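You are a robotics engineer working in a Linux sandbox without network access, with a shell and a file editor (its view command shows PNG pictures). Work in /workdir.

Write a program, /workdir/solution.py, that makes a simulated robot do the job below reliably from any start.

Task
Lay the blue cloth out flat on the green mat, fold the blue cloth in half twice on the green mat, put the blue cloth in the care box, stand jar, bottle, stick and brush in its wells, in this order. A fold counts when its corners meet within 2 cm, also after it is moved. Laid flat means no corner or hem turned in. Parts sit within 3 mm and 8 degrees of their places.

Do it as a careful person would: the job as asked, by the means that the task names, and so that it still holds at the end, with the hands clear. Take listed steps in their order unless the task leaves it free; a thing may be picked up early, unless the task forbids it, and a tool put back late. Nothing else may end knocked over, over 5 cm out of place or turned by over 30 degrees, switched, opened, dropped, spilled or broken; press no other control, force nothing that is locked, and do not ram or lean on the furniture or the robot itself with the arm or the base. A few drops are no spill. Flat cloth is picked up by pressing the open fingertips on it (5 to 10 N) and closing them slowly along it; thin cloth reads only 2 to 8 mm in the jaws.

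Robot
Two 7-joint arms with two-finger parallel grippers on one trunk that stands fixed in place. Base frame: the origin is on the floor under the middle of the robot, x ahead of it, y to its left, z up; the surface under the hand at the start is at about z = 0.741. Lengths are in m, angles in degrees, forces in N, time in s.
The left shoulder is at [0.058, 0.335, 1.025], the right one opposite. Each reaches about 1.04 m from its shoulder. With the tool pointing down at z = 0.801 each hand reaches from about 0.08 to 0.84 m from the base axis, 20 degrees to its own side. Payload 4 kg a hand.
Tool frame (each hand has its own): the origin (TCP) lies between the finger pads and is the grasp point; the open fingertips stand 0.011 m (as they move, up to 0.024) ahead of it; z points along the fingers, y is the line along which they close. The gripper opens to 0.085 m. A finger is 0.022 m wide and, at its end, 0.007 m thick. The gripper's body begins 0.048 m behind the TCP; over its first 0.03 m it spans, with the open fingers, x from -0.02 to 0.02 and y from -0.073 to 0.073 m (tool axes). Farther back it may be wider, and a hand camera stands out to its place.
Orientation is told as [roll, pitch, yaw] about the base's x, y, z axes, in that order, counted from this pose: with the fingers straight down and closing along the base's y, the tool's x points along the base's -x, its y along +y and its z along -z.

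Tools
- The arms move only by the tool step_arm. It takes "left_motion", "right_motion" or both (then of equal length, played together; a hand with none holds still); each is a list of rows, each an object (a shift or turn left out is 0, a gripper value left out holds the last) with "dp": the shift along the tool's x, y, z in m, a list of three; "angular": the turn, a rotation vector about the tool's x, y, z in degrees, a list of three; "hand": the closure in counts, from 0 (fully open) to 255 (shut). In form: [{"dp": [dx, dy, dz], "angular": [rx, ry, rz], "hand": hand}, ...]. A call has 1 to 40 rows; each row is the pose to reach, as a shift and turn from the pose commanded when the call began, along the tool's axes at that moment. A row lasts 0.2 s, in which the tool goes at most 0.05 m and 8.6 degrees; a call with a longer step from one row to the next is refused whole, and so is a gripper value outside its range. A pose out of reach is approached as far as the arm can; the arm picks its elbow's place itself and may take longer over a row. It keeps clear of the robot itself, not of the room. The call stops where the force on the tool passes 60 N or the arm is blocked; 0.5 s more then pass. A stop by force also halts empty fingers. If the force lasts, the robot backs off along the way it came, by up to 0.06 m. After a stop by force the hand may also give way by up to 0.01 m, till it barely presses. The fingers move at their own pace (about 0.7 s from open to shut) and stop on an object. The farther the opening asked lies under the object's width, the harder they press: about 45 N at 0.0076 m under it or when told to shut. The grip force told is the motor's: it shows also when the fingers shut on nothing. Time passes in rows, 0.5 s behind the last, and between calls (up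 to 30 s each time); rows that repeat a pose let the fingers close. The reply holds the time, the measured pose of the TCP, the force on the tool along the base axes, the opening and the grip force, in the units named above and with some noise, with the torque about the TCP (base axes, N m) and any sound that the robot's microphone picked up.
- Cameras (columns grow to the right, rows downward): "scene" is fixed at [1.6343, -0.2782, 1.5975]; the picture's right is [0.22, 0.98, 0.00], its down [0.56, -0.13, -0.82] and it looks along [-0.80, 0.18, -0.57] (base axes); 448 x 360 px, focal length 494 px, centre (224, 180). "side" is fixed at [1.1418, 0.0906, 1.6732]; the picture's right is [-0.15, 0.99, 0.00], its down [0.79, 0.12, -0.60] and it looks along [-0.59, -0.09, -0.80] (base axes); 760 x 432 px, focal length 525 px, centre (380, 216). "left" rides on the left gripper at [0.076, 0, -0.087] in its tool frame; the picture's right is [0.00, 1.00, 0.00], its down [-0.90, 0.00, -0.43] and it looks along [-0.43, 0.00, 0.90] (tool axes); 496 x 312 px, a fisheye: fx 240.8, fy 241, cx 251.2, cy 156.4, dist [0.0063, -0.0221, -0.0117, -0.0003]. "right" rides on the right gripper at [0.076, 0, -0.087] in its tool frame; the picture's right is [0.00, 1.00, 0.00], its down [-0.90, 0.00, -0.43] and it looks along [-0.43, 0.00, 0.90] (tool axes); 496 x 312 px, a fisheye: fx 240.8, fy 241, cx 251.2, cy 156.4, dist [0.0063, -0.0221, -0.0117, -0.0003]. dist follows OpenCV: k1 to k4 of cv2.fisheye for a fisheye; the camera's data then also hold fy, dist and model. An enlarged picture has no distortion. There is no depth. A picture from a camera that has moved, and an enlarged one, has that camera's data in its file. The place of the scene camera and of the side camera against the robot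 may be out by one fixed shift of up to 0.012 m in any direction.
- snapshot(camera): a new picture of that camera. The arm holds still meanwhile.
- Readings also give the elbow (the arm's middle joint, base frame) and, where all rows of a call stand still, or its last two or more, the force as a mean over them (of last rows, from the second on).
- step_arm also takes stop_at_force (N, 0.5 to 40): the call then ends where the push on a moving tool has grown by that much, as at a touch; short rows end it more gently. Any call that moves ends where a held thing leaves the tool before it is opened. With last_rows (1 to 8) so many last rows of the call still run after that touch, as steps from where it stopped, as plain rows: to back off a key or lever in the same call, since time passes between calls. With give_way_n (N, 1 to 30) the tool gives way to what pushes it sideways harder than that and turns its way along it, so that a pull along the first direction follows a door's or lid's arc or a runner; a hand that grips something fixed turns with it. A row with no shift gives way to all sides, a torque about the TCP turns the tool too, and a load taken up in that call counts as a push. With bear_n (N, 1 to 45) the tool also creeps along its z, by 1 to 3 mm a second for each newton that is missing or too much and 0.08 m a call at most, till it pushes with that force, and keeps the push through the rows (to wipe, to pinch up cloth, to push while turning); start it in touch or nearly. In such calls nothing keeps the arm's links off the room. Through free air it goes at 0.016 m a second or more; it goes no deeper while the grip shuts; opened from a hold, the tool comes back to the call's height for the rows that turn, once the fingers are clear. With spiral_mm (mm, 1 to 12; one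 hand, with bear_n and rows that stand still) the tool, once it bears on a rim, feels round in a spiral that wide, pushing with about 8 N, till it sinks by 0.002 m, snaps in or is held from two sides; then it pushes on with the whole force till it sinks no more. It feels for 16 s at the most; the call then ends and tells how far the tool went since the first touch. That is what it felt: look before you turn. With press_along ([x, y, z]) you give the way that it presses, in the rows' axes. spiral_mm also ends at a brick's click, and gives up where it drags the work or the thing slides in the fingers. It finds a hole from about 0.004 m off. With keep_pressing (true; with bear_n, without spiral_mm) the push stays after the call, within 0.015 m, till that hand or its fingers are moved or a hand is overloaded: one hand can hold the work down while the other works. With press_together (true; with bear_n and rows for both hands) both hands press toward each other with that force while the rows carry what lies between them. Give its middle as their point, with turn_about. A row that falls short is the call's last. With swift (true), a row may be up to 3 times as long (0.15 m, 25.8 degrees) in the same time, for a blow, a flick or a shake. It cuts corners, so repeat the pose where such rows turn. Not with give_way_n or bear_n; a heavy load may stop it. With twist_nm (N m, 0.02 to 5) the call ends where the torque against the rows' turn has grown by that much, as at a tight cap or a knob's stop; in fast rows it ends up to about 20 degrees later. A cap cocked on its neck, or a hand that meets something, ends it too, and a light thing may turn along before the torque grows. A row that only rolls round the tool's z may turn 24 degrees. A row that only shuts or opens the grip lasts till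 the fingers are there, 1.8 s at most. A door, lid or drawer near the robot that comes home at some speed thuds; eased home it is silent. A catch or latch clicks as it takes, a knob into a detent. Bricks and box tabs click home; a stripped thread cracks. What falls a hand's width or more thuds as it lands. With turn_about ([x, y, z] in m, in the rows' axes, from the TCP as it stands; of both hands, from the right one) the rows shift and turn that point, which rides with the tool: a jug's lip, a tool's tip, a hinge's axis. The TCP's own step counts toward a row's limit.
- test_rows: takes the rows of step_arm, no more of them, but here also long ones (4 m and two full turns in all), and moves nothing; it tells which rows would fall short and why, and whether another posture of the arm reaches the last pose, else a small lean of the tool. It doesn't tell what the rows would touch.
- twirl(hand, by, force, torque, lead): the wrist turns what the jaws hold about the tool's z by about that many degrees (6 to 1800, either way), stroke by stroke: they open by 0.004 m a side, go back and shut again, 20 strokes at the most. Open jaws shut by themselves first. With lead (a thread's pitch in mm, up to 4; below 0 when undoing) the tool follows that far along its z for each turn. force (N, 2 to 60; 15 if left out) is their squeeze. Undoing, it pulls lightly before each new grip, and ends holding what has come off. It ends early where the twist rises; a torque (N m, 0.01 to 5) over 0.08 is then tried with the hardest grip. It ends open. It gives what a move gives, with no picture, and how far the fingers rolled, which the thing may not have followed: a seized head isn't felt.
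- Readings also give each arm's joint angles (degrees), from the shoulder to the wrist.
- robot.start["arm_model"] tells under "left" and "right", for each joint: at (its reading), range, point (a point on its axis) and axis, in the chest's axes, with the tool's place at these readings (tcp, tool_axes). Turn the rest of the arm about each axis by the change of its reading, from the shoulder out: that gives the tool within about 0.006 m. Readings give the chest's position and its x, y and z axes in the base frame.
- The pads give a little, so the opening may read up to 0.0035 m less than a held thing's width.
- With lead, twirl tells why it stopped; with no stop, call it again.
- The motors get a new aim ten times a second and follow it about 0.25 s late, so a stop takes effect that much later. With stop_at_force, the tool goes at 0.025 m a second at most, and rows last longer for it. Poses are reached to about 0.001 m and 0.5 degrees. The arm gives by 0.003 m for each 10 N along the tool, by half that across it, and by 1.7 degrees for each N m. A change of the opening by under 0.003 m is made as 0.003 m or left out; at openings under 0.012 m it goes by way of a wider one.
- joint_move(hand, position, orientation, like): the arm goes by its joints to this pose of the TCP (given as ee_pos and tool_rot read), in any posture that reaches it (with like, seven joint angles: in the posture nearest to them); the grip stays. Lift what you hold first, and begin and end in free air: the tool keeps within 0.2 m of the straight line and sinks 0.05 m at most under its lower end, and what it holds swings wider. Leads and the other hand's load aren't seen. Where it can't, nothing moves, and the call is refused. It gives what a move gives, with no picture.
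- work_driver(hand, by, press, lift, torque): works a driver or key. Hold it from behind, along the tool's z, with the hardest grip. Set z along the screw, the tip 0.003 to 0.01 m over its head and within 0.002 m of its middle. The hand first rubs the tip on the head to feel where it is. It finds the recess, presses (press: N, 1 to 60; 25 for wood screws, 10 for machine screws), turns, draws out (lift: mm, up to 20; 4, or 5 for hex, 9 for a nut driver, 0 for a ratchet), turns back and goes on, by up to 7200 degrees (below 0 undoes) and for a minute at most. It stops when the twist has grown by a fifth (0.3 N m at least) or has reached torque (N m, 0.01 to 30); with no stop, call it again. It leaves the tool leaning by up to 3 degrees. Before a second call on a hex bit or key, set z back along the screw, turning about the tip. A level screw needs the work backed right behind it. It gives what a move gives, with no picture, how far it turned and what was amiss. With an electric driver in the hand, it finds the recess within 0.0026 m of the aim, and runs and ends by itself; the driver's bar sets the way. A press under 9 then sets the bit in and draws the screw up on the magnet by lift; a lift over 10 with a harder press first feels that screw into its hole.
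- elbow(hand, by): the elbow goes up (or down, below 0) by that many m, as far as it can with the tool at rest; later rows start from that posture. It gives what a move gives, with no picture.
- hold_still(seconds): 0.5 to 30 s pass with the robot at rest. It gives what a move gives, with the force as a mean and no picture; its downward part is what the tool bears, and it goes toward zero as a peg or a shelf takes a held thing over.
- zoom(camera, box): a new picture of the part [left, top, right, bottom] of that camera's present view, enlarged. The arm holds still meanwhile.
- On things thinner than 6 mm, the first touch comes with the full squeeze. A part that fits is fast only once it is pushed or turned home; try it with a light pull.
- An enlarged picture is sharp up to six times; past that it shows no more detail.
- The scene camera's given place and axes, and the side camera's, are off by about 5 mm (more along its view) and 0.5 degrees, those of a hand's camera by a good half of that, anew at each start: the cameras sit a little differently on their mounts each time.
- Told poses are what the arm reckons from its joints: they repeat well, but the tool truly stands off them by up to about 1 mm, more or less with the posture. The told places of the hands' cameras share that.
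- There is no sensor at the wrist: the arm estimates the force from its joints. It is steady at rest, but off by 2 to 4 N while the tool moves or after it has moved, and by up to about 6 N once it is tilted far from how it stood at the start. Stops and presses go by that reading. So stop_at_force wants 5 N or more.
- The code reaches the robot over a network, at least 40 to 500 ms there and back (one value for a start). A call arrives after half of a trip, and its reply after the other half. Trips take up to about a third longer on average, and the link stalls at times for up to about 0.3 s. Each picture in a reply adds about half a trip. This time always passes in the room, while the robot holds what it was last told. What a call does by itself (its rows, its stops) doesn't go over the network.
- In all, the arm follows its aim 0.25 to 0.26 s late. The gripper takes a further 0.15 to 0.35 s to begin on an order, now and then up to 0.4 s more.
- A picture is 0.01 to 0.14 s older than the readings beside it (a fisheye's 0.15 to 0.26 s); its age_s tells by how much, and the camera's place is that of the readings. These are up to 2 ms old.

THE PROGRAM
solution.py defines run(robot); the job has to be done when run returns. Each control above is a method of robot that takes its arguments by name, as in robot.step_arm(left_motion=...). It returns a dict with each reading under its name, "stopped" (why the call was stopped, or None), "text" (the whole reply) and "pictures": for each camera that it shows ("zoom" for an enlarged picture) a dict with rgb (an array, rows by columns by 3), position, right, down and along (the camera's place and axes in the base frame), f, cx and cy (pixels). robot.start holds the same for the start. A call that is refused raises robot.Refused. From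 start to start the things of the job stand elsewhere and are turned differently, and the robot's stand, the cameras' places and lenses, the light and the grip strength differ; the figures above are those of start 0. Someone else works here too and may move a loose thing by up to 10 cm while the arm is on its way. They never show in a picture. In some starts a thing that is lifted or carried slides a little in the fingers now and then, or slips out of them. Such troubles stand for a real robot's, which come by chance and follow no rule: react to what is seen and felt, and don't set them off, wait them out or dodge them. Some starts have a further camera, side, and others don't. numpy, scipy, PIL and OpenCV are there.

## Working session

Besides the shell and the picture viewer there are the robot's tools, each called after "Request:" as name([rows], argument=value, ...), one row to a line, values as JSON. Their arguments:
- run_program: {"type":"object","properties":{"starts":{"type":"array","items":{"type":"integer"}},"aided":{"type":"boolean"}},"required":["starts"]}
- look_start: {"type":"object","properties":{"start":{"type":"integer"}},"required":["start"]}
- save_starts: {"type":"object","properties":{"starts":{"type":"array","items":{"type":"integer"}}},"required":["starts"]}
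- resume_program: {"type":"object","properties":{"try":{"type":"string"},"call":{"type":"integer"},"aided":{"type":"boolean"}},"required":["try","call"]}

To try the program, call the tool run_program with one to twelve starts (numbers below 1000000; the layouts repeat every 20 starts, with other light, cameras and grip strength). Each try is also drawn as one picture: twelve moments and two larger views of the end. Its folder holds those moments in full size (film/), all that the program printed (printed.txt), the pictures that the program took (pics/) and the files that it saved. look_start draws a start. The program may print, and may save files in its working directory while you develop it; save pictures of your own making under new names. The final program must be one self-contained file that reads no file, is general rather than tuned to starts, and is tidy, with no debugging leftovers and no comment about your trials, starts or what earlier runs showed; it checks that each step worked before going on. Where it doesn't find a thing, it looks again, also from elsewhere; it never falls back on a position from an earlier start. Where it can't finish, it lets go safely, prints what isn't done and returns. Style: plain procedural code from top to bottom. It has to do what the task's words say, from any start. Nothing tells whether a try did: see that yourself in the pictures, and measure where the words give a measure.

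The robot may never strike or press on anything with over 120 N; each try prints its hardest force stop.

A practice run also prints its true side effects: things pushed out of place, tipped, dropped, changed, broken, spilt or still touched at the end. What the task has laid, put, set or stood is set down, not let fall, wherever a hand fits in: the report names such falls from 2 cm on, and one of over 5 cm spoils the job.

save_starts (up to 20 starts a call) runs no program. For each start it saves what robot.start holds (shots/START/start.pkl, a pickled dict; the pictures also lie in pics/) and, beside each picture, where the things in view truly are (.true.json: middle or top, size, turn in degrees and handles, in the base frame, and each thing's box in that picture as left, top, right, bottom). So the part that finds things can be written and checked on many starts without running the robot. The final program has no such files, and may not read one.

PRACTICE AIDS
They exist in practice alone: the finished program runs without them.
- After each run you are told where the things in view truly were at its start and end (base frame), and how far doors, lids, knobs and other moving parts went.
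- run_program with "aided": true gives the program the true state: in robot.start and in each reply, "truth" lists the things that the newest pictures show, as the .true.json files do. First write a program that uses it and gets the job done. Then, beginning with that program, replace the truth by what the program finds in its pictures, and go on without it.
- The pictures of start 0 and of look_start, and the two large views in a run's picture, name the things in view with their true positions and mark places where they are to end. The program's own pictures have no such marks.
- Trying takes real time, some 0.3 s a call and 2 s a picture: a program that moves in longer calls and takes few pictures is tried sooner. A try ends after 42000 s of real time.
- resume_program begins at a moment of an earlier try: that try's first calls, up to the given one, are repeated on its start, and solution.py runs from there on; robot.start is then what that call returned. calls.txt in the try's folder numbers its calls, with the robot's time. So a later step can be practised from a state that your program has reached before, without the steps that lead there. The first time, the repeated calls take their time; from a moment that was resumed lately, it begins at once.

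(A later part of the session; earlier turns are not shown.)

```bash
cd /workdir && cat src/e_spread.py src/f_fold.py dev/u2.py dev/wrap.py dev/mk.sh
```

```text
# ---------------------------------------------------------------- laying the cloth flat

def on_mat(wish, slack):
    """The place nearest to the wished one that lies within so much of the mat's middle."""
    return np.clip(wish, state['mat'] - slack, state['mat'] + slack)


def corner_pose(hand, cloth, corner, heading=None):
    heading = bearing(hand, corner) if heading is None else heading
    return touch_pose(hand, pinch_site(cloth, corner, heading), heading)


def hem_poses(cloth, hem):
    """Poses that pinch both ends of a hem into a ridge along it, the left hand at its start; None if out of reach."""
    line = 90 + wrap(angle(hem[0] - hem[-1]) - 90)
    poses = {}
    for hand, end in zip(HANDS, hem[[0, -1]]):
        heading = line - 90 + 90 * SIGN[hand]
        if abs(heading - bearing(hand, end)) > 150:
            heading -= 180 * SIGN[hand]
        poses[hand] = corner_pose(hand, cloth, end, heading)
    return poses if apart(poses) and norm(hem[0] - hem[-1]) > HEM - 0.06 else None


def other_end(cloth, tip, side):
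    """The corner at the end of the hem that trails from the holding hand on that side of the cloth."""
    outline, turn = cloth['outline'], turning(cloth['outline'], 5)
    length = norm(outline - tip)
    misfit = np.maximum((HEM - 0.06 - length) / 0.12, (length - HEM - 0.01) / 0.04).clip(0)
    aside = side * wrap(angle((outline - tip).T) - angle(cloth['middle'] - tip))
    return outline[np.argmax(np.minimum(turn, 90 + turn / 10) / 85 - misfit + np.minimum(aside, 40) / 50)]


def draw_out(cloth, first, second):
    """Draw one end of a hem across the mat with the right hand, then take its other end with the left one."""
    travel({LEFT: rest_pose(LEFT)})
    if not pinch({RIGHT: corner_pose(RIGHT, cloth, first)}):
        return False
    target = state['mat'] + [0.03, -0.15]
    goal = second + along(target - second) * min(norm(target - second), HEM + 0.12)
    turn = np.clip(wrap(angle(second - goal) - angle(second - first)), -45, 45)
    go(RIGHT, reaching(RIGHT, above(goal, 0.025), bearing(RIGHT, goal) + turn), speed=0.12)
    side = np.sign(wrap(angle(second - first) - angle(cloth['middle'] - first)))
    state['cloth'] = goal + 0.19 * along(second - goal)
    cloth = look_at_cloth(LEFT)
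    return pinch({LEFT: corner_pose(LEFT, cloth, other_end(cloth, goal, side))}) and holding(RIGHT)


def shake_out(cloth, hem):
    """Hang the cloth from both ends of a hem and lay it down away from the robot."""
    ends = min((hem[[0, -1]], hem[[-1, 0]]), key=lambda pair: sum(
        norm(end - shoulder(hand)[:2]) ** 4 for hand, end in zip(HANDS, pair)))
    poses = {hand: corner_pose(hand, cloth, end) for hand, end in zip(HANDS, ends)}
    together = apart(poses) and norm(cloth['middle'] - state['mat']) < 0.17
    if not (pinch(poses) if together else draw_out(cloth, ends[1], ends[0])):
        return let_go([hand for hand in HANDS if pose(hand)[2] < state['table'] + 0.08])
    hold, spot = grasp(), on_mat([0.58, 0], 0.025)
    swing(hold, [np.clip(hold['middle'][0], spot[0] - 0.05, spot[0] + 0.1), spot[1]], 0.22, 90)
    tauten(hold, max(0.33 - 2 * hold['seats'][LEFT][0], 0.01))
    length, foot = HEM - 0.035, spot - [HEM / 2, 0]
    carry(hold, (hold['middle'], length + 0.06, 0), (foot - [0.07, 0], length + 0.03, 0), speed=0.15, settle=3)
    peek('hang', above(foot, 0.17), 0.25)
    lay(hold, foot, unit(0), length, 0.015)
    let_go(HANDS)
    state['cloth'] = spot


def lay_flat(poses):
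    """Hang the cloth from a hem, lay it down toward the robot and stroke that hem out."""
    if not pinch(poses):
        return let_go(HANDS)
    hold, spot = grasp(), on_mat([0.58, 0], 0.025)
    length, foot = HEM - 0.04, spot + [HEM / 2 + 0.015, 0]
    swing(hold, spot, 0.22, 90)
    tauten(hold, 0.05)
    carry(hold, (spot + [0.1, 0], length + 0.04, 0), (foot + [0.06, 0], length + 0.025, 0), speed=0.15, settle=3)
    peek('hang', above(foot, 0.17), 0.25)
    lay(hold, foot, unit(180), length, 0.018)
    carry(hold, (hold['middle'] + [0.016, 0], 0.003, 0), speed=0.05)
    press(HANDS, 5)
    widths = np.r_[np.linspace(0.013, PINCH, 5), PINCH, PINCH]
    knead(widths, {hand: np.outer(np.r_[0, widths[:-1]], [0.5, 0]) for hand in HANDS}, 5)
    knead([PINCH] * 6, {hand: np.outer(np.linspace(0.2, 1.2, 6).clip(0, 1), [-0.06, 0.006 * SIGN[hand]])
                        for hand in HANDS}, 5)
    lift(HANDS, 0.06)
    state['cloth'] = spot


def roughness(cloth):
    """How far the cloth is from lying as a flat square; up to 1 it does."""
    _, sides, gaps, strays = flaws(cloth)
    return max(gaps.max() / 0.008, strays.max() / 0.007, (1 - sides.min() / sides.max()) / 0.065)


def spread_cloth():
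    """Hang the cloth from its best hem and lay it down, again and again till it lies flat on the mat."""
    for attempt in range(8):
        cloth = look_at_cloth()
        peek('cloth', cloth)
        if roughness(cloth) <= 1 and np.abs(cloth['outline'] - state['mat']).max() < state['mat size']:
            return cloth
        choices = [(score, hem, hem_poses(cloth, hem)) for score, hem in hems(cloth)[:5]]
        score, hem, poses = max(choices, key=lambda choice: choice[0] + 0.2 * bool(choice[2]))
        peek('say', 'hem', score, bool(poses), angle(hem[0] - hem[-1]))
        if poses and norm(cloth['middle'] - state['mat']) < 0.17:
            lay_flat(poses)
        else:
            shake_out(cloth, hem)
    raise Trouble('the cloth could not be laid flat')

# ---------------------------------------------------------------- folding

def facing(cloth):
    """The cloth's corners: near right, far right, far left, near left."""
    corners = quadrangle(cloth)[0]
    return np.roll(corners, -np.argmin(corners.sum(1)), 0)


def slip_off(hands):
    """Open the leaning fingers a little and draw them off the crease toward the robot."""
    step({hand: [pose(hand)] for hand in hands}, {hand: [0.022] for hand in hands})
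    move({hand: [reaching(hand, pose(hand)[:3] + shift, pose(hand)[3], pose(hand)[4:] * share)
                 for shift, share in (([-0.035, 0, 0.02], 1), ([-0.04, 0, 0.08], 0.5))] for hand in hands}, speed=0.1)


def fold_once(cloth):
    """Lift the flat cloth by its middle line and lay it down double, with the crease toward the robot."""
    corners = facing(cloth)
    ends = {LEFT: corners[2:].mean(0), RIGHT: corners[:2].mean(0)}
    line = angle(ends[LEFT] - ends[RIGHT])
    ahead = unit(line - 90) * DEV['delta']
    if not pinch({hand: touch_pose(hand, ends[hand] + ahead - SIGN[hand] * 0.014 * unit(line),
                                   line - 90 + 90 * SIGN[hand]) for hand in HANDS}):
        return let_go(HANDS)
    hold = grasp()
    half = np.mean([norm(corners[1] - corners[0]), norm(corners[2] - corners[3])]) / 2
    spot = on_mat([0.595, -0.08], [0.11, 0.035])
    foot, length = spot + [half / 2, 0], half - PINCH / 2
    carry(hold, (hold['middle'], length + 0.03, 0), speed=0.12)
    swing(hold, foot + [0.03, 0], length + 0.025, 90)
    peek('hang', above(foot, 0.1), 0.2)
    lay(hold, foot, unit(180), length, 0.015, lean=32)
    slip_off(HANDS)
    state['cloth'] = spot
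    return True


def edge_of(pic, point, out, offsets, reach=0.025):
    """How far beyond the point the cloth ends in this direction, on lines so far to the side of it."""
    ticks = np.arange(-reach, reach, 0.0004)
    lines = point + np.outer(offsets, square_to(out))
    strips = plan(pic, (lines[:, None, None] + np.linspace(-0.003, 0.003, 7)[:, None, None] * square_to(out)
                        + ticks[:, None] * out).reshape(-1, len(ticks), 2), 0.001)
    share = blue(strips).reshape(len(offsets), 7, -1).mean(1) > 0.5
    return np.array([ticks[np.nonzero(row)[0][-1]] if row.any() else np.nan for row in share])


def fold_twice(cloth):
    """Lift the doubled cloth by its short middle line and lay it down in four layers.

    Fingers on two layers take only the upper one. So the left hand first strokes the upper hem back a little,
    and the right one gathers the lower layer by the strip that this bares.
    """
    corners = facing(cloth)
    crease, hem = corners[[0, 3]].mean(0), corners[1:3].mean(0)
    line = angle(corners[2] - corners[1] + corners[3] - corners[0]) - 90
    out, width = unit(line), DEV['width']
    hover = shifted(touch_pose(RIGHT, hem, line, width), 0, 0, 0.05)
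    stroke = touch_pose(LEFT, crease + 0.055 * out, line, width, 24)
    travel({LEFT: raised(LEFT, stroke, 0.05), RIGHT: hover}, grip={hand: width for hand in HANDS}, settle=1)
    close_up(RIGHT, above(hem), 0.05)
    go(LEFT, shifted(stroke, 0, 0, 0.006), speed=0.1)
    press([LEFT], 5)
    knead([width] * 6, {LEFT: np.outer(np.linspace(0.2, 1.2, 6).clip(0, 1), -DEV['slide'] * out)}, 5,
          press_along=(tool(LEFT)[1].T @ [0, 0, -1]).tolist(), keep_pressing=True)
    edge = edge_of(close_up(RIGHT, above(hem), 0.05), hem, out, [-width / 2, width / 2])
    peek('say', 'edge', edge)
    place = hem + (edge.mean() + PAD - DEV['overlap']) * out
    go(RIGHT, shifted(touch_pose(RIGHT, place, line, width), 0, 0, 0.006), speed=0.08)
    press([RIGHT])
    close_up(RIGHT, above(hem), 0.05)
    lift([LEFT], 0.025)
    near = touch_pose(LEFT, crease + 0.013 * out, line, width, 24)
    go(LEFT, shifted(near, 0, 0, 0.03), settle=1)
    edge = edge_of(close_up(LEFT, above(crease), 0.05), crease, -out, [-width / 2, width / 2])
    peek('say', 'crease', edge)
    go(LEFT, shifted(near, *(-np.nan_to_num(edge).mean() * out), 0.006), speed=0.08)
    press(HANDS)
    gather(HANDS, width)
    hold = grasp(leans={LEFT: -24})
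    carry(hold, (hold['middle'], 0.05, 0), speed=0.1, settle=1)
    peek('say', 'lifted', *[(reading(hand, 'grip_width'), reading(hand, 'grip_force')) for hand in HANDS])
    close_up(RIGHT, above(hem, 0.03), 0.07)
    half = np.mean([norm(corners[2] - corners[1]), norm(corners[3] - corners[0])]) / 2
    spot = on_mat([0.59, -0.08], 0.1)
    foot, length = spot + [half / 2, 0], half - width / 2
    carry(hold, (hold['middle'], length + 0.035, 0), speed=0.1)
    peek('hang', above(hold['middle'], 0.1), 0.14)
    swing(hold, foot + [0.03, 0], length + 0.025, 90)
    peek('hang', above(foot, 0.1), 0.14)
    lay(hold, foot, unit(180), length, 0.015, lean=30)
    slip_off(HANDS)
    state['cloth'] = spot
    return True


def stow_cloth(cloth, box):
    """Pinch the folded cloth across the middle of its last crease and lay it in the box."""
    corners = facing(cloth)
    crease = corners[[0, 3]].mean(0)
    inward = along(corners[1:3].mean(0) - crease)
    depth = norm(corners[1:3].mean(0) - crease)
    land({RIGHT: touch_pose(RIGHT, crease + 0.015 * inward, angle(inward) - 90, 0.05)}, 0.05)
    gather([RIGHT], 0.05, 0.022 * inward)
    hold = grasp([RIGHT], angle(inward) + 90)
    start, length = hold['middle'], depth - 0.04
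    carry(hold, (start + 0.015 * inward, 0.06, 0), (start + 0.06 * inward, 0.12, 0), (start + 0.09 * inward, 0.18, 0),
          speed=0.1)
    peek('say', 'stow', reading(RIGHT, 'grip_width'))
    end = box - [0.04, 0]
    swing(hold, end + [length, 0], 0.185, 90)
    peek('hang', above(end + [length, 0], 0.12), 0.14)
    carry(hold, *[(end + [back, 0], 0.005 + z, 0) for back, z in (
        (length - 0.005, length + 0.02), (length - 0.025, length - 0.012), (0.4 * length, 0.55 * length),
        (0.015, 0.03), (0, 0.004))], speed=0.08)
    widths = np.r_[np.linspace(0.013, 0.032, 4), 0.032, 0.032]
    step({RIGHT: [shifted(pose(RIGHT), -0.4 * w) for w in np.r_[0, widths[:-1]]]}, {RIGHT: widths})
    lift([RIGHT], 0.08)
    state['cloth'] = box
def run(robot):
    try:
        begin(Logged(robot)); k=which(); DEV.update(delta=(0,0.004)[k%2],width=0.045,slide=(0.016,0.022)[k//2%2],overlap=0.006); peek('say',{a:DEV[a] for a in('delta','slide')})
        box=np.array(truth('care box')['top'][:2]); survey_mat()
        state['cloth']=cloth_in(robot.start['pictures']['scene'],state['mat'],0.6)['middle']
        c=spread_cloth(); out=[cloth_truth()]
        if fold_once(c):
            c=look_at_cloth(RIGHT if 0 else None,0.21); peek('cloth',c); out.append(cloth_truth())
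            fold_twice(c); c=look_at_cloth(None,0.15); peek('cloth',c); out.append(cloth_truth()); peek('quarter',above(state['cloth']),0.13)
            stow_cloth(c,box); c=look_at_cloth(None,0.16); peek('cloth',c); out.append(cloth_truth())
        print(out)
    except Exception as e:
        import traceback; print(traceback.format_exc()[-300:])

# ---- practice only
import pickle, sys
LOG=[]; DEV={}
def peek(what,*a):
    if isinstance(what,dict):
        extra={k:v for k,v in what.items() if 'reach' in k or 'sound' in k}
        if (what['stopped'] or extra) and 'as much as was asked' not in str(what['stopped']): print('  !',what['time'],DEV['who'],str(what['stopped'])[:70],str(list(extra.values()))[:130] if extra else '')
    elif what=='say': open('notes.txt','a').write(' '.join(str(np.round(x,4).tolist() if isinstance(x,(np.ndarray,float)) else x) for x in (state['now']['time'],*a))+'\n')
    elif what=='cloth':
        C,S,G,D=flaws(a[0]); mm=lambda v:np.round(v*1000).astype(int).tolist(); peek('say','cloth',cloth_truth(),'sides',mm(S),'gaps',mm(G),'strays',mm(D))
    elif what=='data': LOG.append((a[0],a[1],DEV.get('truth'))); pickle.dump(LOG,open('log.pkl','wb'))
    else:
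        P=np.array(a[0],float); rad=a[1] if len(a)>1 else 0.2; cam=a[2] if len(a)>2 else 'scene'
        pic=DEV['pics'].get(cam)
        if pic is None: return
        DEV['tag']=what
        if cam in HANDS: call('zoom',camera=cam,box=[170,120,330,280]); return
        uv=project(pic,P); r=pic['f']*rad/np.linalg.norm(P-pic['position']); H,Wd=pic['rgb'].shape[:2]
        try: call('zoom',camera=cam,box=[int(max(0,uv[0]-r)),int(max(0,uv[1]-r)),int(min(Wd,uv[0]+r)),int(min(H,uv[1]+r))])
        except Exception as e: print('peek',e)
def truth(name): return next((t for t in DEV.get('truth') or [] if t['name']==name),None)
def cloth_truth():
    c=truth('blue cloth')
    if c is None: return None
    C=np.array(c['own_corners']); return (c['lies_open'],np.round(np.linalg.norm(C[:,None]-C[None],axis=2)[np.triu_indices(4,1)]*1000).astype(int).tolist())
class Logged:
    def __init__(s,r):
        s.r=r; s.start=r.start; s.Refused=r.Refused; DEV['truth']=r.start.get('truth'); DEV['pics']=dict(r.start.get('pictures',{})); DEV['n']=0
    def __getattr__(s,name):
        def f(**kw):
            fr=sys._getframe(1); names=[]
            while fr and len(names)<8: names.append(fr.f_code.co_name); fr=fr.f_back
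            names=[n for n in names if not n.startswith('<') and n not in('call','step','move','go','travel','snapshot','close_up','peek')]
            DEV['who']='/'.join(names[:2][::-1]); r=getattr(s.r,name)(**kw); DEV['n']+=1
            if 'truth' in r: DEV['truth']=r['truth']
            if name in('zoom','snapshot'):
                cam=kw['camera']; p=dict(r['pictures']['zoom' if name=='zoom' else cam]); p['rgb']=cv2.imencode('.png',p['rgb'])[1]; p['cam']=cam; p['n']=DEV['n']; p['time']=state['now']['time']
                if cam in HANDS: p['tcp'],p['axes']=tool(cam); p['mount']=state['mount'][cam]; p['width']=reading(cam,'grip_width')
                p['state']={k:v for k,v in state.items() if k not in('robot','now','lens')}
                LOG.append((DEV.pop('tag',DEV['who']),p,DEV['truth'])); pickle.dump(LOG,open('log.pkl','wb'))
            return r
        return f
KEYS=[[0.467, 0.278, 1.041], [0.477, 0.406, 1.067], [0.489, 0.237, 0.984], [0.462, 0.286, 1.09], [0.493, 0.228, 1.039], [0.547, 0.306, 0.994], [0.501, 0.209, 1.016], [0.52, 0.35, 1.004], [0.512, 0.181, 1.014], [0.507, 0.195, 1.042], [0.529, 0.225, 0.989], [0.485, 0.245, 1.075], [0.51, 0.323, 1.014], [0.515, 0.334, 1.037], [0.503, 0.205, 1.018], [0.516, 0.357, 1.005], [0.508, 0.367, 1.079], [0.535, 0.528, 0.997], [0.49, 0.235, 1.067], [0.436, 0.324, 1.084]]
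def which(): return int(np.argmin(np.linalg.norm(np.array(KEYS)-state['robot'].start['left_ee_pos'],axis=1)))
#!/bin/bash
# dev/mk.sh devfile : practice build
cd /workdir; cat src/*.py dev/wrap.py $1 > solution.py; python3 -m py_compile solution.py && wc -l solution.py; date
```

```bash
cd /workdir && bash dev/mk.sh dev/u2.py && python3 dev/fake.py 3 | tail -5
```

```text
919 solution.py
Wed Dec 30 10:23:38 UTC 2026
[(0.28, [109, 248, 160, 143, 107, 198]), (0.28, [109, 248, 160, 143, 107, 198]), (0.28, [109, 248, 160, 143, 107, 198]), (0.28, [109, 248, 160, 143, 107, 198])]
calls 64 time 133
```

Request:
run_program(starts=[0,1,2,3,4,5,7,8,10,11,13,14], aided=true)

```text
start 0: the program ran to its end; ended at 343 s after 150 calls; force stops 0; side effects: none; picture: runs/019_start0/film.png
truly, at the start (base frame, m): blue cloth middle [0.78, 0.292, 0.759], its own corners [[0.661, 0.288, 0.741], [0.763, 0.268, 0.741], [0.91, 0.366, 0.741], [0.758, 0.218, 0.741]], 27% lying open; green mat top [0.61, 0.0, 0.741], turned -90.0 degrees; care box top [0.615, -0.345, 0.746], turned -90.0 degrees; polish jar middle [0.505, 0.228, 0.764], turned 25.0 degrees; dip bottle middle [0.521, 0.35, 0.777], turned 100.0 degrees; rouge stick middle [0.405, 0.465, 0.769], turned -119.0 degrees; dusting brush middle [0.518, 0.285, 0.777], turned -69.0 degrees; walnut care box middle [0.58, -0.345, 0.755], turned -90.0 degrees
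truly, at the end (base frame, m): blue cloth middle [0.586, 0.004, 0.742], its own corners [[0.428, -0.157, 0.742], [0.426, 0.162, 0.742], [0.738, 0.152, 0.742], [0.74, -0.15, 0.742]], 99% lying open; green mat top [0.61, 0.0, 0.741], turned -90.0 degrees; care box top [0.615, -0.345, 0.746], turned -90.0 degrees; polish jar middle [0.505, 0.228, 0.764], turned 25.0 degrees; dip bottle middle [0.521, 0.35, 0.777], turned 100.0 degrees; rouge stick middle [0.405, 0.465, 0.769], turned -119.0 degrees; dusting brush middle [0.518, 0.285, 0.777], turned -69.0 degrees; walnut care box middle [0.58, -0.345, 0.755], turned -90.0 degrees
Traceback (most recent call last):
  File "solution.py", line 912, in run
    c=spread_cloth(); out=[cloth_truth()]
  File "solution.py", line 741, in spread_cloth
    raise Trouble('the cloth could not be laid flat')
<run_path>.Trouble: the cloth could not be laid flat

start 1: the program ran to its end; ended at 376 s after 161 calls; force stops 0; side effects: none; picture: runs/019_start1/film.png
truly, at the start (base frame, m): blue cloth middle [0.753, 0.34, 0.758], its own corners [[0.637, 0.357, 0.741], [0.737, 0.341, 0.741], [0.877, 0.406, 0.741], [0.726, 0.272, 0.741]], 26% lying open; green mat top [0.61, 0.05, 0.741], turned -90.0 degrees; care box top [0.615, -0.295, 0.746], turned -90.0 degrees; polish jar middle [0.519, 0.359, 0.763], turned 53.0 degrees; dip bottle middle [0.66, 0.492, 0.777], turned -113.0 degrees; rouge stick middle [0.456, 0.497, 0.769], turned 116.0 degrees; dusting brush middle [0.512, 0.42, 0.777], turned 12.0 degrees; walnut care box middle [0.58, -0.295, 0.755], turned -90.0 degrees
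truly, at the end (base frame, m): blue cloth middle [0.645, -0.263, 0.767], its own corners [[0.639, -0.376, 0.748], [0.722, -0.185, 0.741], [0.615, -0.188, 0.741], [0.666, -0.322, 0.747]], 27% lying open; green mat top [0.61, 0.05, 0.741], turned -90.0 degrees; care box top [0.615, -0.295, 0.746], turned -90.0 degrees; polish jar middle [0.519, 0.359, 0.763], turned 53.0 degrees; dip bottle middle [0.66, 0.492, 0.777], turned -113.0 degrees; rouge stick middle [0.456, 0.497, 0.769], turned 116.0 degrees; dusting brush middle [0.512, 0.42, 0.777], turned 12.0 degrees; walnut care box middle [0.58, -0.295, 0.755], turned -90.0 degrees
  ! 36.1 pinch/lift stopped in row 2 (right hand): the held thing left the tool; the comma 
  ! 213.0 pinch/land None ['row 9 (row 9: the arm would meet the other arm; short by 0.012 m and 0.0 degrees)']
[(0.98, [312, 441, 307, 317, 443, 313]), (0.51, [6, 311, 309, 316, 314, 3]), (0.29, [193, 141, 43, 70, 149, 100]), (0.27, [208, 190, 60, 107, 148, 144])]

start 2: the program ran to its end; ended at 346 s after 150 calls; force stops 0; side effects: none; picture: runs/019_start2/film.png
truly, at the start (base frame, m): blue cloth middle [0.689, 0.198, 0.759], its own corners [[0.575, 0.231, 0.741], [0.663, 0.201, 0.74], [0.843, 0.229, 0.741], [0.653, 0.122, 0.741]], 28% lying open; green mat top [0.56, -0.1, 0.741], turned -90.0 degrees; care box top [0.565, -0.445, 0.746], turned -90.0 degrees; polish jar middle [0.515, 0.188, 0.763], turned 91.0 degrees; dip bottle middle [0.401, 0.339, 0.777], turned 24.0 degrees; rouge stick middle [0.5, 0.245, 0.769], turned 130.0 degrees; dusting brush middle [0.446, 0.227, 0.777], turned -143.0 degrees
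truly, at the end (base frame, m): blue cloth middle [0.578, -0.072, 0.742], its own corners [[0.422, -0.235, 0.742], [0.419, 0.082, 0.742], [0.732, 0.079, 0.742], [0.734, -0.224, 0.742]], 99% lying open; green mat top [0.56, -0.1, 0.741], turned -90.0 degrees; care box top [0.565, -0.445, 0.746], turned -90.0 degrees; polish jar middle [0.515, 0.188, 0.763], turned 91.0 degrees; dip bottle middle [0.401, 0.339, 0.777], turned 24.0 degrees; rouge stick middle [0.5, 0.245, 0.769], turned 130.0 degrees; dusting brush middle [0.446, 0.227, 0.777], turned -143.0 degrees; walnut care box middle [0.53, -0.445, 0.755], turned -90.0 degrees
  ! 142.4 shake_out/let_go stopped in row 2 (right hand): the held thing left the tool; the comma 
Traceback (most recent call last):
  File "solution.py", line 912, in run
    c=spread_cloth(); out=[cloth_truth()]
  File "solution.py", line 741, in spread_cloth
    raise Trouble('the cloth could not be laid flat')
<run_path>.Trouble: the cloth could not be laid flat

start 3: the program ran to its end; ended at 224 s after 94 calls; force stops 0; side effects: none; picture: runs/019_start3/film.png
truly, at the start (base frame, m): blue cloth middle [0.662, 0.196, 0.76], its own corners [[0.535, 0.237, 0.743], [0.641, 0.211, 0.741], [0.783, 0.225, 0.741], [0.626, 0.105, 0.742]], 28% lying open; green mat top [0.56, -0.05, 0.741], turned -90.0 degrees; care box top [0.565, -0.395, 0.746], turned -90.0 degrees; polish jar middle [0.419, 0.383, 0.763], turned 174.0 degrees; dip bottle middle [0.533, 0.378, 0.777], turned 17.0 degrees; rouge stick middle [0.445, 0.229, 0.769], turned 25.0 degrees; dusting brush middle [0.377, 0.237, 0.777], turned -53.0 degrees; walnut care box middle [0.53, -0.395, 0.755], turned -90.0 degrees
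truly, at the end (base frame, m): blue cloth middle [0.574, -0.014, 0.745], its own corners [[0.718, -0.174, 0.742], [0.438, -0.17, 0.743], [0.442, 0.148, 0.742], [0.707, 0.142, 0.752]], 87% lying open; green mat top [0.56, -0.05, 0.741], turned -90.0 degrees; care box top [0.565, -0.395, 0.746], turned -90.0 degrees; polish jar middle [0.419, 0.383, 0.763], turned 174.0 degrees; dip bottle middle [0.533, 0.378, 0.777], turned 17.0 degrees; rouge stick middle [0.445, 0.229, 0.769], turned 25.0 degrees; dusting brush middle [0.377, 0.237, 0.777], turned -53.0 degrees; walnut care box middle [0.53, -0.395, 0.755], turned -90.0 degrees
[(0.98, [313, 441, 312, 318, 440, 303])]

start 4: the program ran to its end; ended at 346 s after 148 calls; force stops 0; side effects: none; picture: runs/019_start4/film.png
truly, at the start (base frame, m): blue cloth middle [0.75, 0.194, 0.758], its own corners [[0.632, 0.23, 0.741], [0.715, 0.162, 0.741], [0.896, 0.226, 0.741], [0.72, 0.146, 0.741]], 27% lying open; green mat top [0.61, -0.1, 0.741], turned -90.0 degrees; care box top [0.615, -0.445, 0.746], turned -90.0 degrees; polish jar middle [0.516, 0.341, 0.763], turned 37.0 degrees; dip bottle middle [0.445, 0.187, 0.777], turned -8.0 degrees; rouge stick middle [0.426, 0.27, 0.769], turned -152.0 degrees; dusting brush middle [0.559, 0.205, 0.777], turned 16.0 degrees; walnut care box middle [0.58, -0.445, 0.755], turned -90.0 degrees
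truly, at the end (base frame, m): blue cloth middle [0.591, -0.068, 0.745], its own corners [[0.458, 0.089, 0.755], [0.731, 0.052, 0.742], [0.738, -0.204, 0.742], [0.478, -0.166, 0.742]], 85% lying open; green mat top [0.61, -0.1, 0.741], turned -90.0 degrees; care box top [0.615, -0.445, 0.746], turned -90.0 degrees; polish jar middle [0.516, 0.341, 0.763], turned 37.0 degrees; dip bottle middle [0.445, 0.187, 0.777], turned -8.0 degrees; rouge stick middle [0.426, 0.27, 0.769], turned -152.0 degrees; dusting brush middle [0.559, 0.205, 0.777], turned 16.0 degrees; walnut care box middle [0.58, -0.445, 0.755], turned -90.0 degrees
Traceback (most recent call last):
  File "solution.py", line 912, in run
    c=spread_cloth(); out=[cloth_truth()]
  File "solution.py", line 741, in spread_cloth
    raise Trouble('the cloth could not be laid flat')
<run_path>.Trouble: the cloth could not be laid flat

start 5: the program ran to its end; ended at 248 s after 110 calls; force stops 0; side effects: none; picture: runs/019_start5/film.png
truly, at the start (base frame, m): blue cloth middle [0.675, 0.167, 0.761], its own corners [[0.562, 0.206, 0.741], [0.654, 0.179, 0.74], [0.805, 0.167, 0.741], [0.638, 0.085, 0.742]], 28% lying open; green mat top [0.51, -0.1, 0.741], turned -90.0 degrees; care box top [0.515, -0.445, 0.746], turned -90.0 degrees; polish jar middle [0.404, 0.166, 0.763], turned -88.0 degrees; dip bottle middle [0.346, 0.23, 0.777], turned 8.0 degrees; rouge stick middle [0.535, 0.307, 0.769], turned 68.0 degrees; dusting brush middle [0.335, 0.286, 0.777], turned -109.0 degrees; walnut care box middle [0.48, -0.445, 0.755], turned -90.0 degrees
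truly, at the end (base frame, m): blue cloth middle [0.53, -0.438, 0.756], its own corners [[0.578, -0.492, 0.75], [0.575, -0.481, 0.749], [0.602, -0.525, 0.747], [0.599, -0.49, 0.761]], 25% lying open; green mat top [0.51, -0.1, 0.741], turned -90.0 degrees; care box top [0.515, -0.445, 0.746], turned -90.0 degrees; polish jar middle [0.404, 0.166, 0.763], turned -88.0 degrees; dip bottle middle [0.346, 0.23, 0.777], turned 8.0 degrees; rouge stick middle [0.535, 0.307, 0.769], turned 68.0 degrees; dusting brush middle [0.335, 0.286, 0.777], turned -109.0 degrees; walnut care box middle [0.48, -0.445, 0.755], turned -90.0 degrees
  ! 127.5 pinch/land None ['row 9 (row 9: the arm would meet the other arm; short by 0.016 m and 0.0 degrees)']
[(0.96, [312, 444, 315, 305, 430, 304]), (0.47, [31, 313, 313, 305, 304, 11]), (0.27, [14, 73, 35, 64, 24, 43]), (0.25, [11, 41, 24, 52, 28, 38])]

start 7: the program ran to its end; ended at 237 s after 122 calls; force stops 0; side effects: none; picture: runs/019_start7/film.png
truly, at the start (base frame, m): blue cloth middle [0.707, 0.236, 0.76], its own corners [[0.594, 0.257, 0.741], [0.676, 0.227, 0.74], [0.841, 0.278, 0.741], [0.679, 0.177, 0.741]], 24% lying open; green mat top [0.61, -0.05, 0.741], turned -90.0 degrees; care box top [0.615, -0.395, 0.746], turned -90.0 degrees; polish jar middle [0.455, 0.283, 0.763], turned -108.0 degrees; dip bottle middle [0.606, 0.359, 0.777], turned -47.0 degrees; rouge stick middle [0.669, 0.375, 0.769], turned -21.0 degrees; dusting brush middle [0.575, 0.298, 0.777], turned 87.0 degrees; walnut care box middle [0.58, -0.395, 0.755], turned -90.0 degrees
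truly, at the end (base frame, m): blue cloth middle [0.643, -0.355, 0.765], its own corners [[0.696, -0.224, 0.742], [0.74, -0.263, 0.741], [0.676, -0.453, 0.782], [0.667, -0.443, 0.747]], 28% lying open; green mat top [0.61, -0.05, 0.741], turned -90.0 degrees; care box top [0.615, -0.395, 0.746], turned -90.0 degrees; polish jar middle [0.455, 0.283, 0.763], turned -108.0 degrees; dip bottle middle [0.606, 0.359, 0.777], turned -47.0 degrees; rouge stick middle [0.669, 0.375, 0.769], turned -21.0 degrees; dusting brush middle [0.575, 0.298, 0.777], turned 87.0 degrees; walnut care box middle [0.58, -0.395, 0.755], turned -90.0 degrees
[(0.98, [317, 446, 313, 309, 433, 303]), (0.5, [318, 325, 15, 8, 303, 310]), (0.27, [65, 76, 70, 83, 104, 37]), (0.28, [59, 233, 221, 205, 194, 37])]

start 8: the program ran to its end; ended at 366 s after 169 calls; force stops 0; side effects: none; picture: runs/019_start8/film.png
truly, at the start (base frame, m): blue cloth middle [0.659, 0.123, 0.759], its own corners [[0.548, 0.148, 0.741], [0.644, 0.109, 0.741], [0.791, 0.177, 0.741], [0.623, 0.043, 0.742]], 29% lying open; green mat top [0.51, -0.15, 0.741], turned -90.0 degrees; care box top [0.515, -0.495, 0.746], turned -90.0 degrees; polish jar middle [0.332, 0.242, 0.763], turned 135.0 degrees; dip bottle middle [0.407, 0.249, 0.777], turned -65.0 degrees; rouge stick middle [0.376, 0.109, 0.769], turned 44.0 degrees; dusting brush middle [0.351, 0.154, 0.777], turned -10.0 degrees; walnut care box middle [0.48, -0.495, 0.755], turned -90.0 degrees
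truly, at the end (base frame, m): blue cloth middle [0.565, -0.464, 0.761], its own corners [[0.576, -0.582, 0.751], [0.592, -0.332, 0.742], [0.704, -0.451, 0.741], [0.596, -0.563, 0.747]], 33% lying open; green mat top [0.51, -0.15, 0.741], turned -90.0 degrees; care box top [0.515, -0.495, 0.746], turned -90.0 degrees; polish jar middle [0.332, 0.242, 0.763], turned 135.0 degrees; dip bottle middle [0.407, 0.249, 0.777], turned -65.0 degrees; rouge stick middle [0.376, 0.109, 0.769], turned 44.0 degrees; dusting brush middle [0.351, 0.154, 0.777], turned -10.0 degrees; walnut care box middle [0.48, -0.495, 0.755], turned -90.0 degrees
  ! 128.6 pinch/lift stopped in row 2 (right hand): the held thing left the tool; the comma 
[(1.0, [312, 440, 303, 318, 441, 312]), (0.5, [6, 309, 306, 315, 312, 4]), (0.29, [167, 109, 3, 123, 169, 113]), (0.33, [251, 183, 28, 163, 231, 156])]

start 10: the program ran to its end; ended at 338 s after 149 calls; force stops 0; side effects: none; picture: runs/019_start10/film.png
truly, at the start (base frame, m): blue cloth middle [0.833, 0.165, 0.76], its own corners [[0.727, 0.224, 0.741], [0.81, 0.17, 0.741], [0.972, 0.124, 0.741], [0.776, 0.123, 0.741]], 28% lying open; green mat top [0.71, -0.1, 0.741], turned -90.0 degrees; care box top [0.715, -0.445, 0.746], turned -90.0 degrees; polish jar middle [0.667, 0.325, 0.763], turned 136.0 degrees; dip bottle middle [0.539, 0.364, 0.777], turned -157.0 degrees; rouge stick middle [0.6, 0.279, 0.769], turned -126.0 degrees; dusting brush middle [0.598, 0.155, 0.777], turned 33.0 degrees; walnut care box middle [0.68, -0.445, 0.755], turned -90.0 degrees
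truly, at the end (base frame, m): blue cloth middle [0.752, -0.406, 0.763], its own corners [[0.883, -0.339, 0.741], [0.794, -0.507, 0.764], [0.781, -0.522, 0.747], [0.717, -0.3, 0.742]], 31% lying open; green mat top [0.71, -0.1, 0.741], turned -90.0 degrees; care box top [0.715, -0.445, 0.746], turned -90.0 degrees; polish jar middle [0.667, 0.325, 0.763], turned 136.0 degrees; dip bottle middle [0.539, 0.364, 0.777], turned -157.0 degrees; rouge stick middle [0.6, 0.279, 0.769], turned -126.0 degrees; dusting brush middle [0.598, 0.155, 0.777], turned 33.0 degrees; walnut care box middle [0.68, -0.445, 0.755], turned -90.0 degrees
  ! 225.5 pinch/land None ['row 11 (row 11: the arm would meet the other arm; short by 0.043 m and 1.0 degrees)']
[(1.0, [306, 443, 317, 303, 434, 315]), (0.49, [10, 315, 313, 305, 303, 6]), (0.29, [144, 147, 65, 5, 181, 185]), (0.31, [192, 210, 171, 26, 222, 231])]

start 11: the program ran to its end; ended at 323 s after 152 calls; force stops 1, the hardest at 72 N; side effects: none; picture: runs/019_start11/film.png
truly, at the start (base frame, m): blue cloth middle [0.699, 0.183, 0.76], its own corners [[0.586, 0.22, 0.741], [0.677, 0.184, 0.741], [0.845, 0.2, 0.741], [0.656, 0.139, 0.743]], 25% lying open; green mat top [0.56, -0.05, 0.741], turned -90.0 degrees; care box top [0.565, -0.395, 0.746], turned -90.0 degrees; polish jar middle [0.408, 0.33, 0.763], turned 129.0 degrees; dip bottle middle [0.427, 0.212, 0.777], turned 164.0 degrees; rouge stick middle [0.569, 0.233, 0.769], turned -92.0 degrees; dusting brush middle [0.404, 0.267, 0.777], turned 176.0 degrees; walnut care box middle [0.53, -0.395, 0.755], turned -90.0 degrees
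truly, at the end (base frame, m): blue cloth middle [0.577, -0.019, 0.743], its own corners [[0.419, -0.178, 0.742], [0.431, 0.128, 0.742], [0.731, 0.137, 0.742], [0.727, -0.174, 0.742]], 99% lying open; green mat top [0.56, -0.05, 0.741], turned -90.0 degrees; care box top [0.565, -0.395, 0.746], turned -90.0 degrees; polish jar middle [0.408, 0.33, 0.763], turned 129.0 degrees; dip bottle middle [0.427, 0.212, 0.777], turned 164.0 degrees; rouge stick middle [0.569, 0.233, 0.769], turned -92.0 degrees; dusting brush middle [0.404, 0.267, 0.777], turned 176.0 degrees; walnut care box middle [0.53, -0.395, 0.755], turned -90.0 degrees
  ! 34.7 pinch/land stopped in row 4 (left hand): the force on the tool passed its limit a 
  ! 67.2 pinch/land None ['row 3 (row 3: the arm would meet the other arm; short by 0.015 m and 1.0 degrees)']
Traceback (most recent call last):
  File "solution.py", line 912, in run
    c=spread_cloth(); out=[cloth_truth()]
  File "solution.py", line 741, in spread_cloth
    raise Trouble('the cloth could not be laid flat')
<run_path>.Trouble: the cloth could not be laid flat

start 13: the program ran to its end; ended at 244 s after 97 calls; force stops 0; side effects: none; picture: runs/019_start13/film.png
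truly, at the start (base frame, m): blue cloth middle [0.749, 0.252, 0.758], its own corners [[0.657, 0.335, 0.748], [0.724, 0.258, 0.74], [0.906, 0.21, 0.741], [0.673, 0.228, 0.744]], 30% lying open; green mat top [0.61, 0.0, 0.741], turned -90.0 degrees; care box top [0.615, -0.345, 0.746], turned -90.0 degrees; polish jar middle [0.689, 0.389, 0.763], turned -101.0 degrees; dip bottle middle [0.574, 0.256, 0.777], turned 81.0 degrees; rouge stick middle [0.492, 0.294, 0.769], turned -165.0 degrees; dusting brush middle [0.452, 0.439, 0.777], turned 69.0 degrees; walnut care box middle [0.58, -0.345, 0.755], turned -90.0 degrees
truly, at the end (base frame, m): blue cloth middle [0.583, 0.006, 0.743], its own corners [[0.735, -0.145, 0.757], [0.428, -0.156, 0.742], [0.445, 0.159, 0.742], [0.73, 0.165, 0.747]], 95% lying open; green mat top [0.61, 0.0, 0.741], turned -90.0 degrees; care box top [0.615, -0.345, 0.746], turned -90.0 degrees; polish jar middle [0.689, 0.389, 0.763], turned -101.0 degrees; dip bottle middle [0.574, 0.256, 0.777], turned 81.0 degrees; rouge stick middle [0.492, 0.294, 0.769], turned -165.0 degrees; dusting brush middle [0.452, 0.439, 0.777], turned 69.0 degrees; walnut care box middle [0.58, -0.345, 0.755], turned -90.0 degrees
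  ! 180.6 pinch/land None ['row 9 (row 9: the arm would meet the other arm; short by 0.03 m and 1.0 degrees)']
  ! 195.2 pinch/land None ['row 9 (row 9: the arm would meet the other arm; short by 0.03 m and 1.0 degrees)']
  ! 209.2 pinch/land None ['row 9 (row 9: the arm would meet the other arm; short by 0.03 m and 1.0 degrees)']
  ! 223.4 pinch/land None ['row 9 (row 9: the arm would meet the other arm; short by 0.03 m and 1.0 degrees)']
  ! 236.6 pinch/land None ['row 9 (row 9: the arm would meet the other arm; short by 0.033 m and 1.0 degrees)']
Traceback (most recent call last):
  File "solution.py", line 912, in run
    c=spread_cloth(); out=[cloth_truth()]
  File "solution.py", line 741, in spread_cloth
    raise Trouble('the cloth could not be laid flat')
<run_path>.Trouble: the cloth could not be laid flat

start 14: the program ran to its end; ended at 288 s after 120 calls; force stops 0; side effects: care cloth is still touched; picture: runs/019_start14/film.png
truly, at the start (base frame, m): blue cloth middle [0.784, 0.129, 0.759], its own corners [[0.684, 0.187, 0.741], [0.757, 0.134, 0.741], [0.944, 0.111, 0.741], [0.74, 0.118, 0.755]], 24% lying open; green mat top [0.66, -0.1, 0.741], turned -90.0 degrees; care box top [0.665, -0.445, 0.746], turned -90.0 degrees; polish jar middle [0.49, 0.242, 0.763], turned -56.0 degrees; dip bottle middle [0.589, 0.166, 0.777], turned 71.0 degrees; rouge stick middle [0.728, 0.282, 0.769], turned 176.0 degrees; dusting brush middle [0.498, 0.157, 0.777], turned 17.0 degrees; walnut care box middle [0.63, -0.445, 0.755], turned -90.0 degrees
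truly, at the end (base frame, m): blue cloth middle [0.614, -0.071, 0.748], its own corners [[0.472, -0.23, 0.803], [0.493, 0.044, 0.744], [0.73, 0.025, 0.742], [0.766, -0.208, 0.747]], 84% lying open; green mat top [0.66, -0.1, 0.741], turned -90.0 degrees; care box top [0.665, -0.445, 0.746], turned -90.0 degrees; polish jar middle [0.49, 0.242, 0.763], turned -56.0 degrees; dip bottle middle [0.589, 0.166, 0.777], turned 71.0 degrees; rouge stick middle [0.728, 0.282, 0.769], turned 176.0 degrees; dusting brush middle [0.498, 0.157, 0.777], turned 17.0 degrees; walnut care box middle [0.63, -0.445, 0.755], turned -90.0 degrees
  ! 144.6 lay_flat/tauten stopped in row 5 (left hand): the held thing left the tool; the comman 
  ! 171.8 pinch/land None ['row 11 (row 11: the arm would meet the other arm; short by 0.014 m and 0.0 degrees)']
  ! 184.3 pinch/land None ['row 12 (row 12: the arm would meet the other arm; short by 0.021 m and 0.0 degrees)']
  ! 196.8 pinch/land None ['row 12 (row 12: the arm would meet the other arm; short by 0.018 m and 0.0 degrees)']
Traceback (most recent call last):
  File "solution.py", line 912, in run
    c=spread_cloth(); out=[cloth_truth()]
  File "solution.py", line 741, in spread_cloth
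    raise Trouble('the cloth could not be laid flat')
<run_path>.Trouble: the cloth could not be laid flat
```

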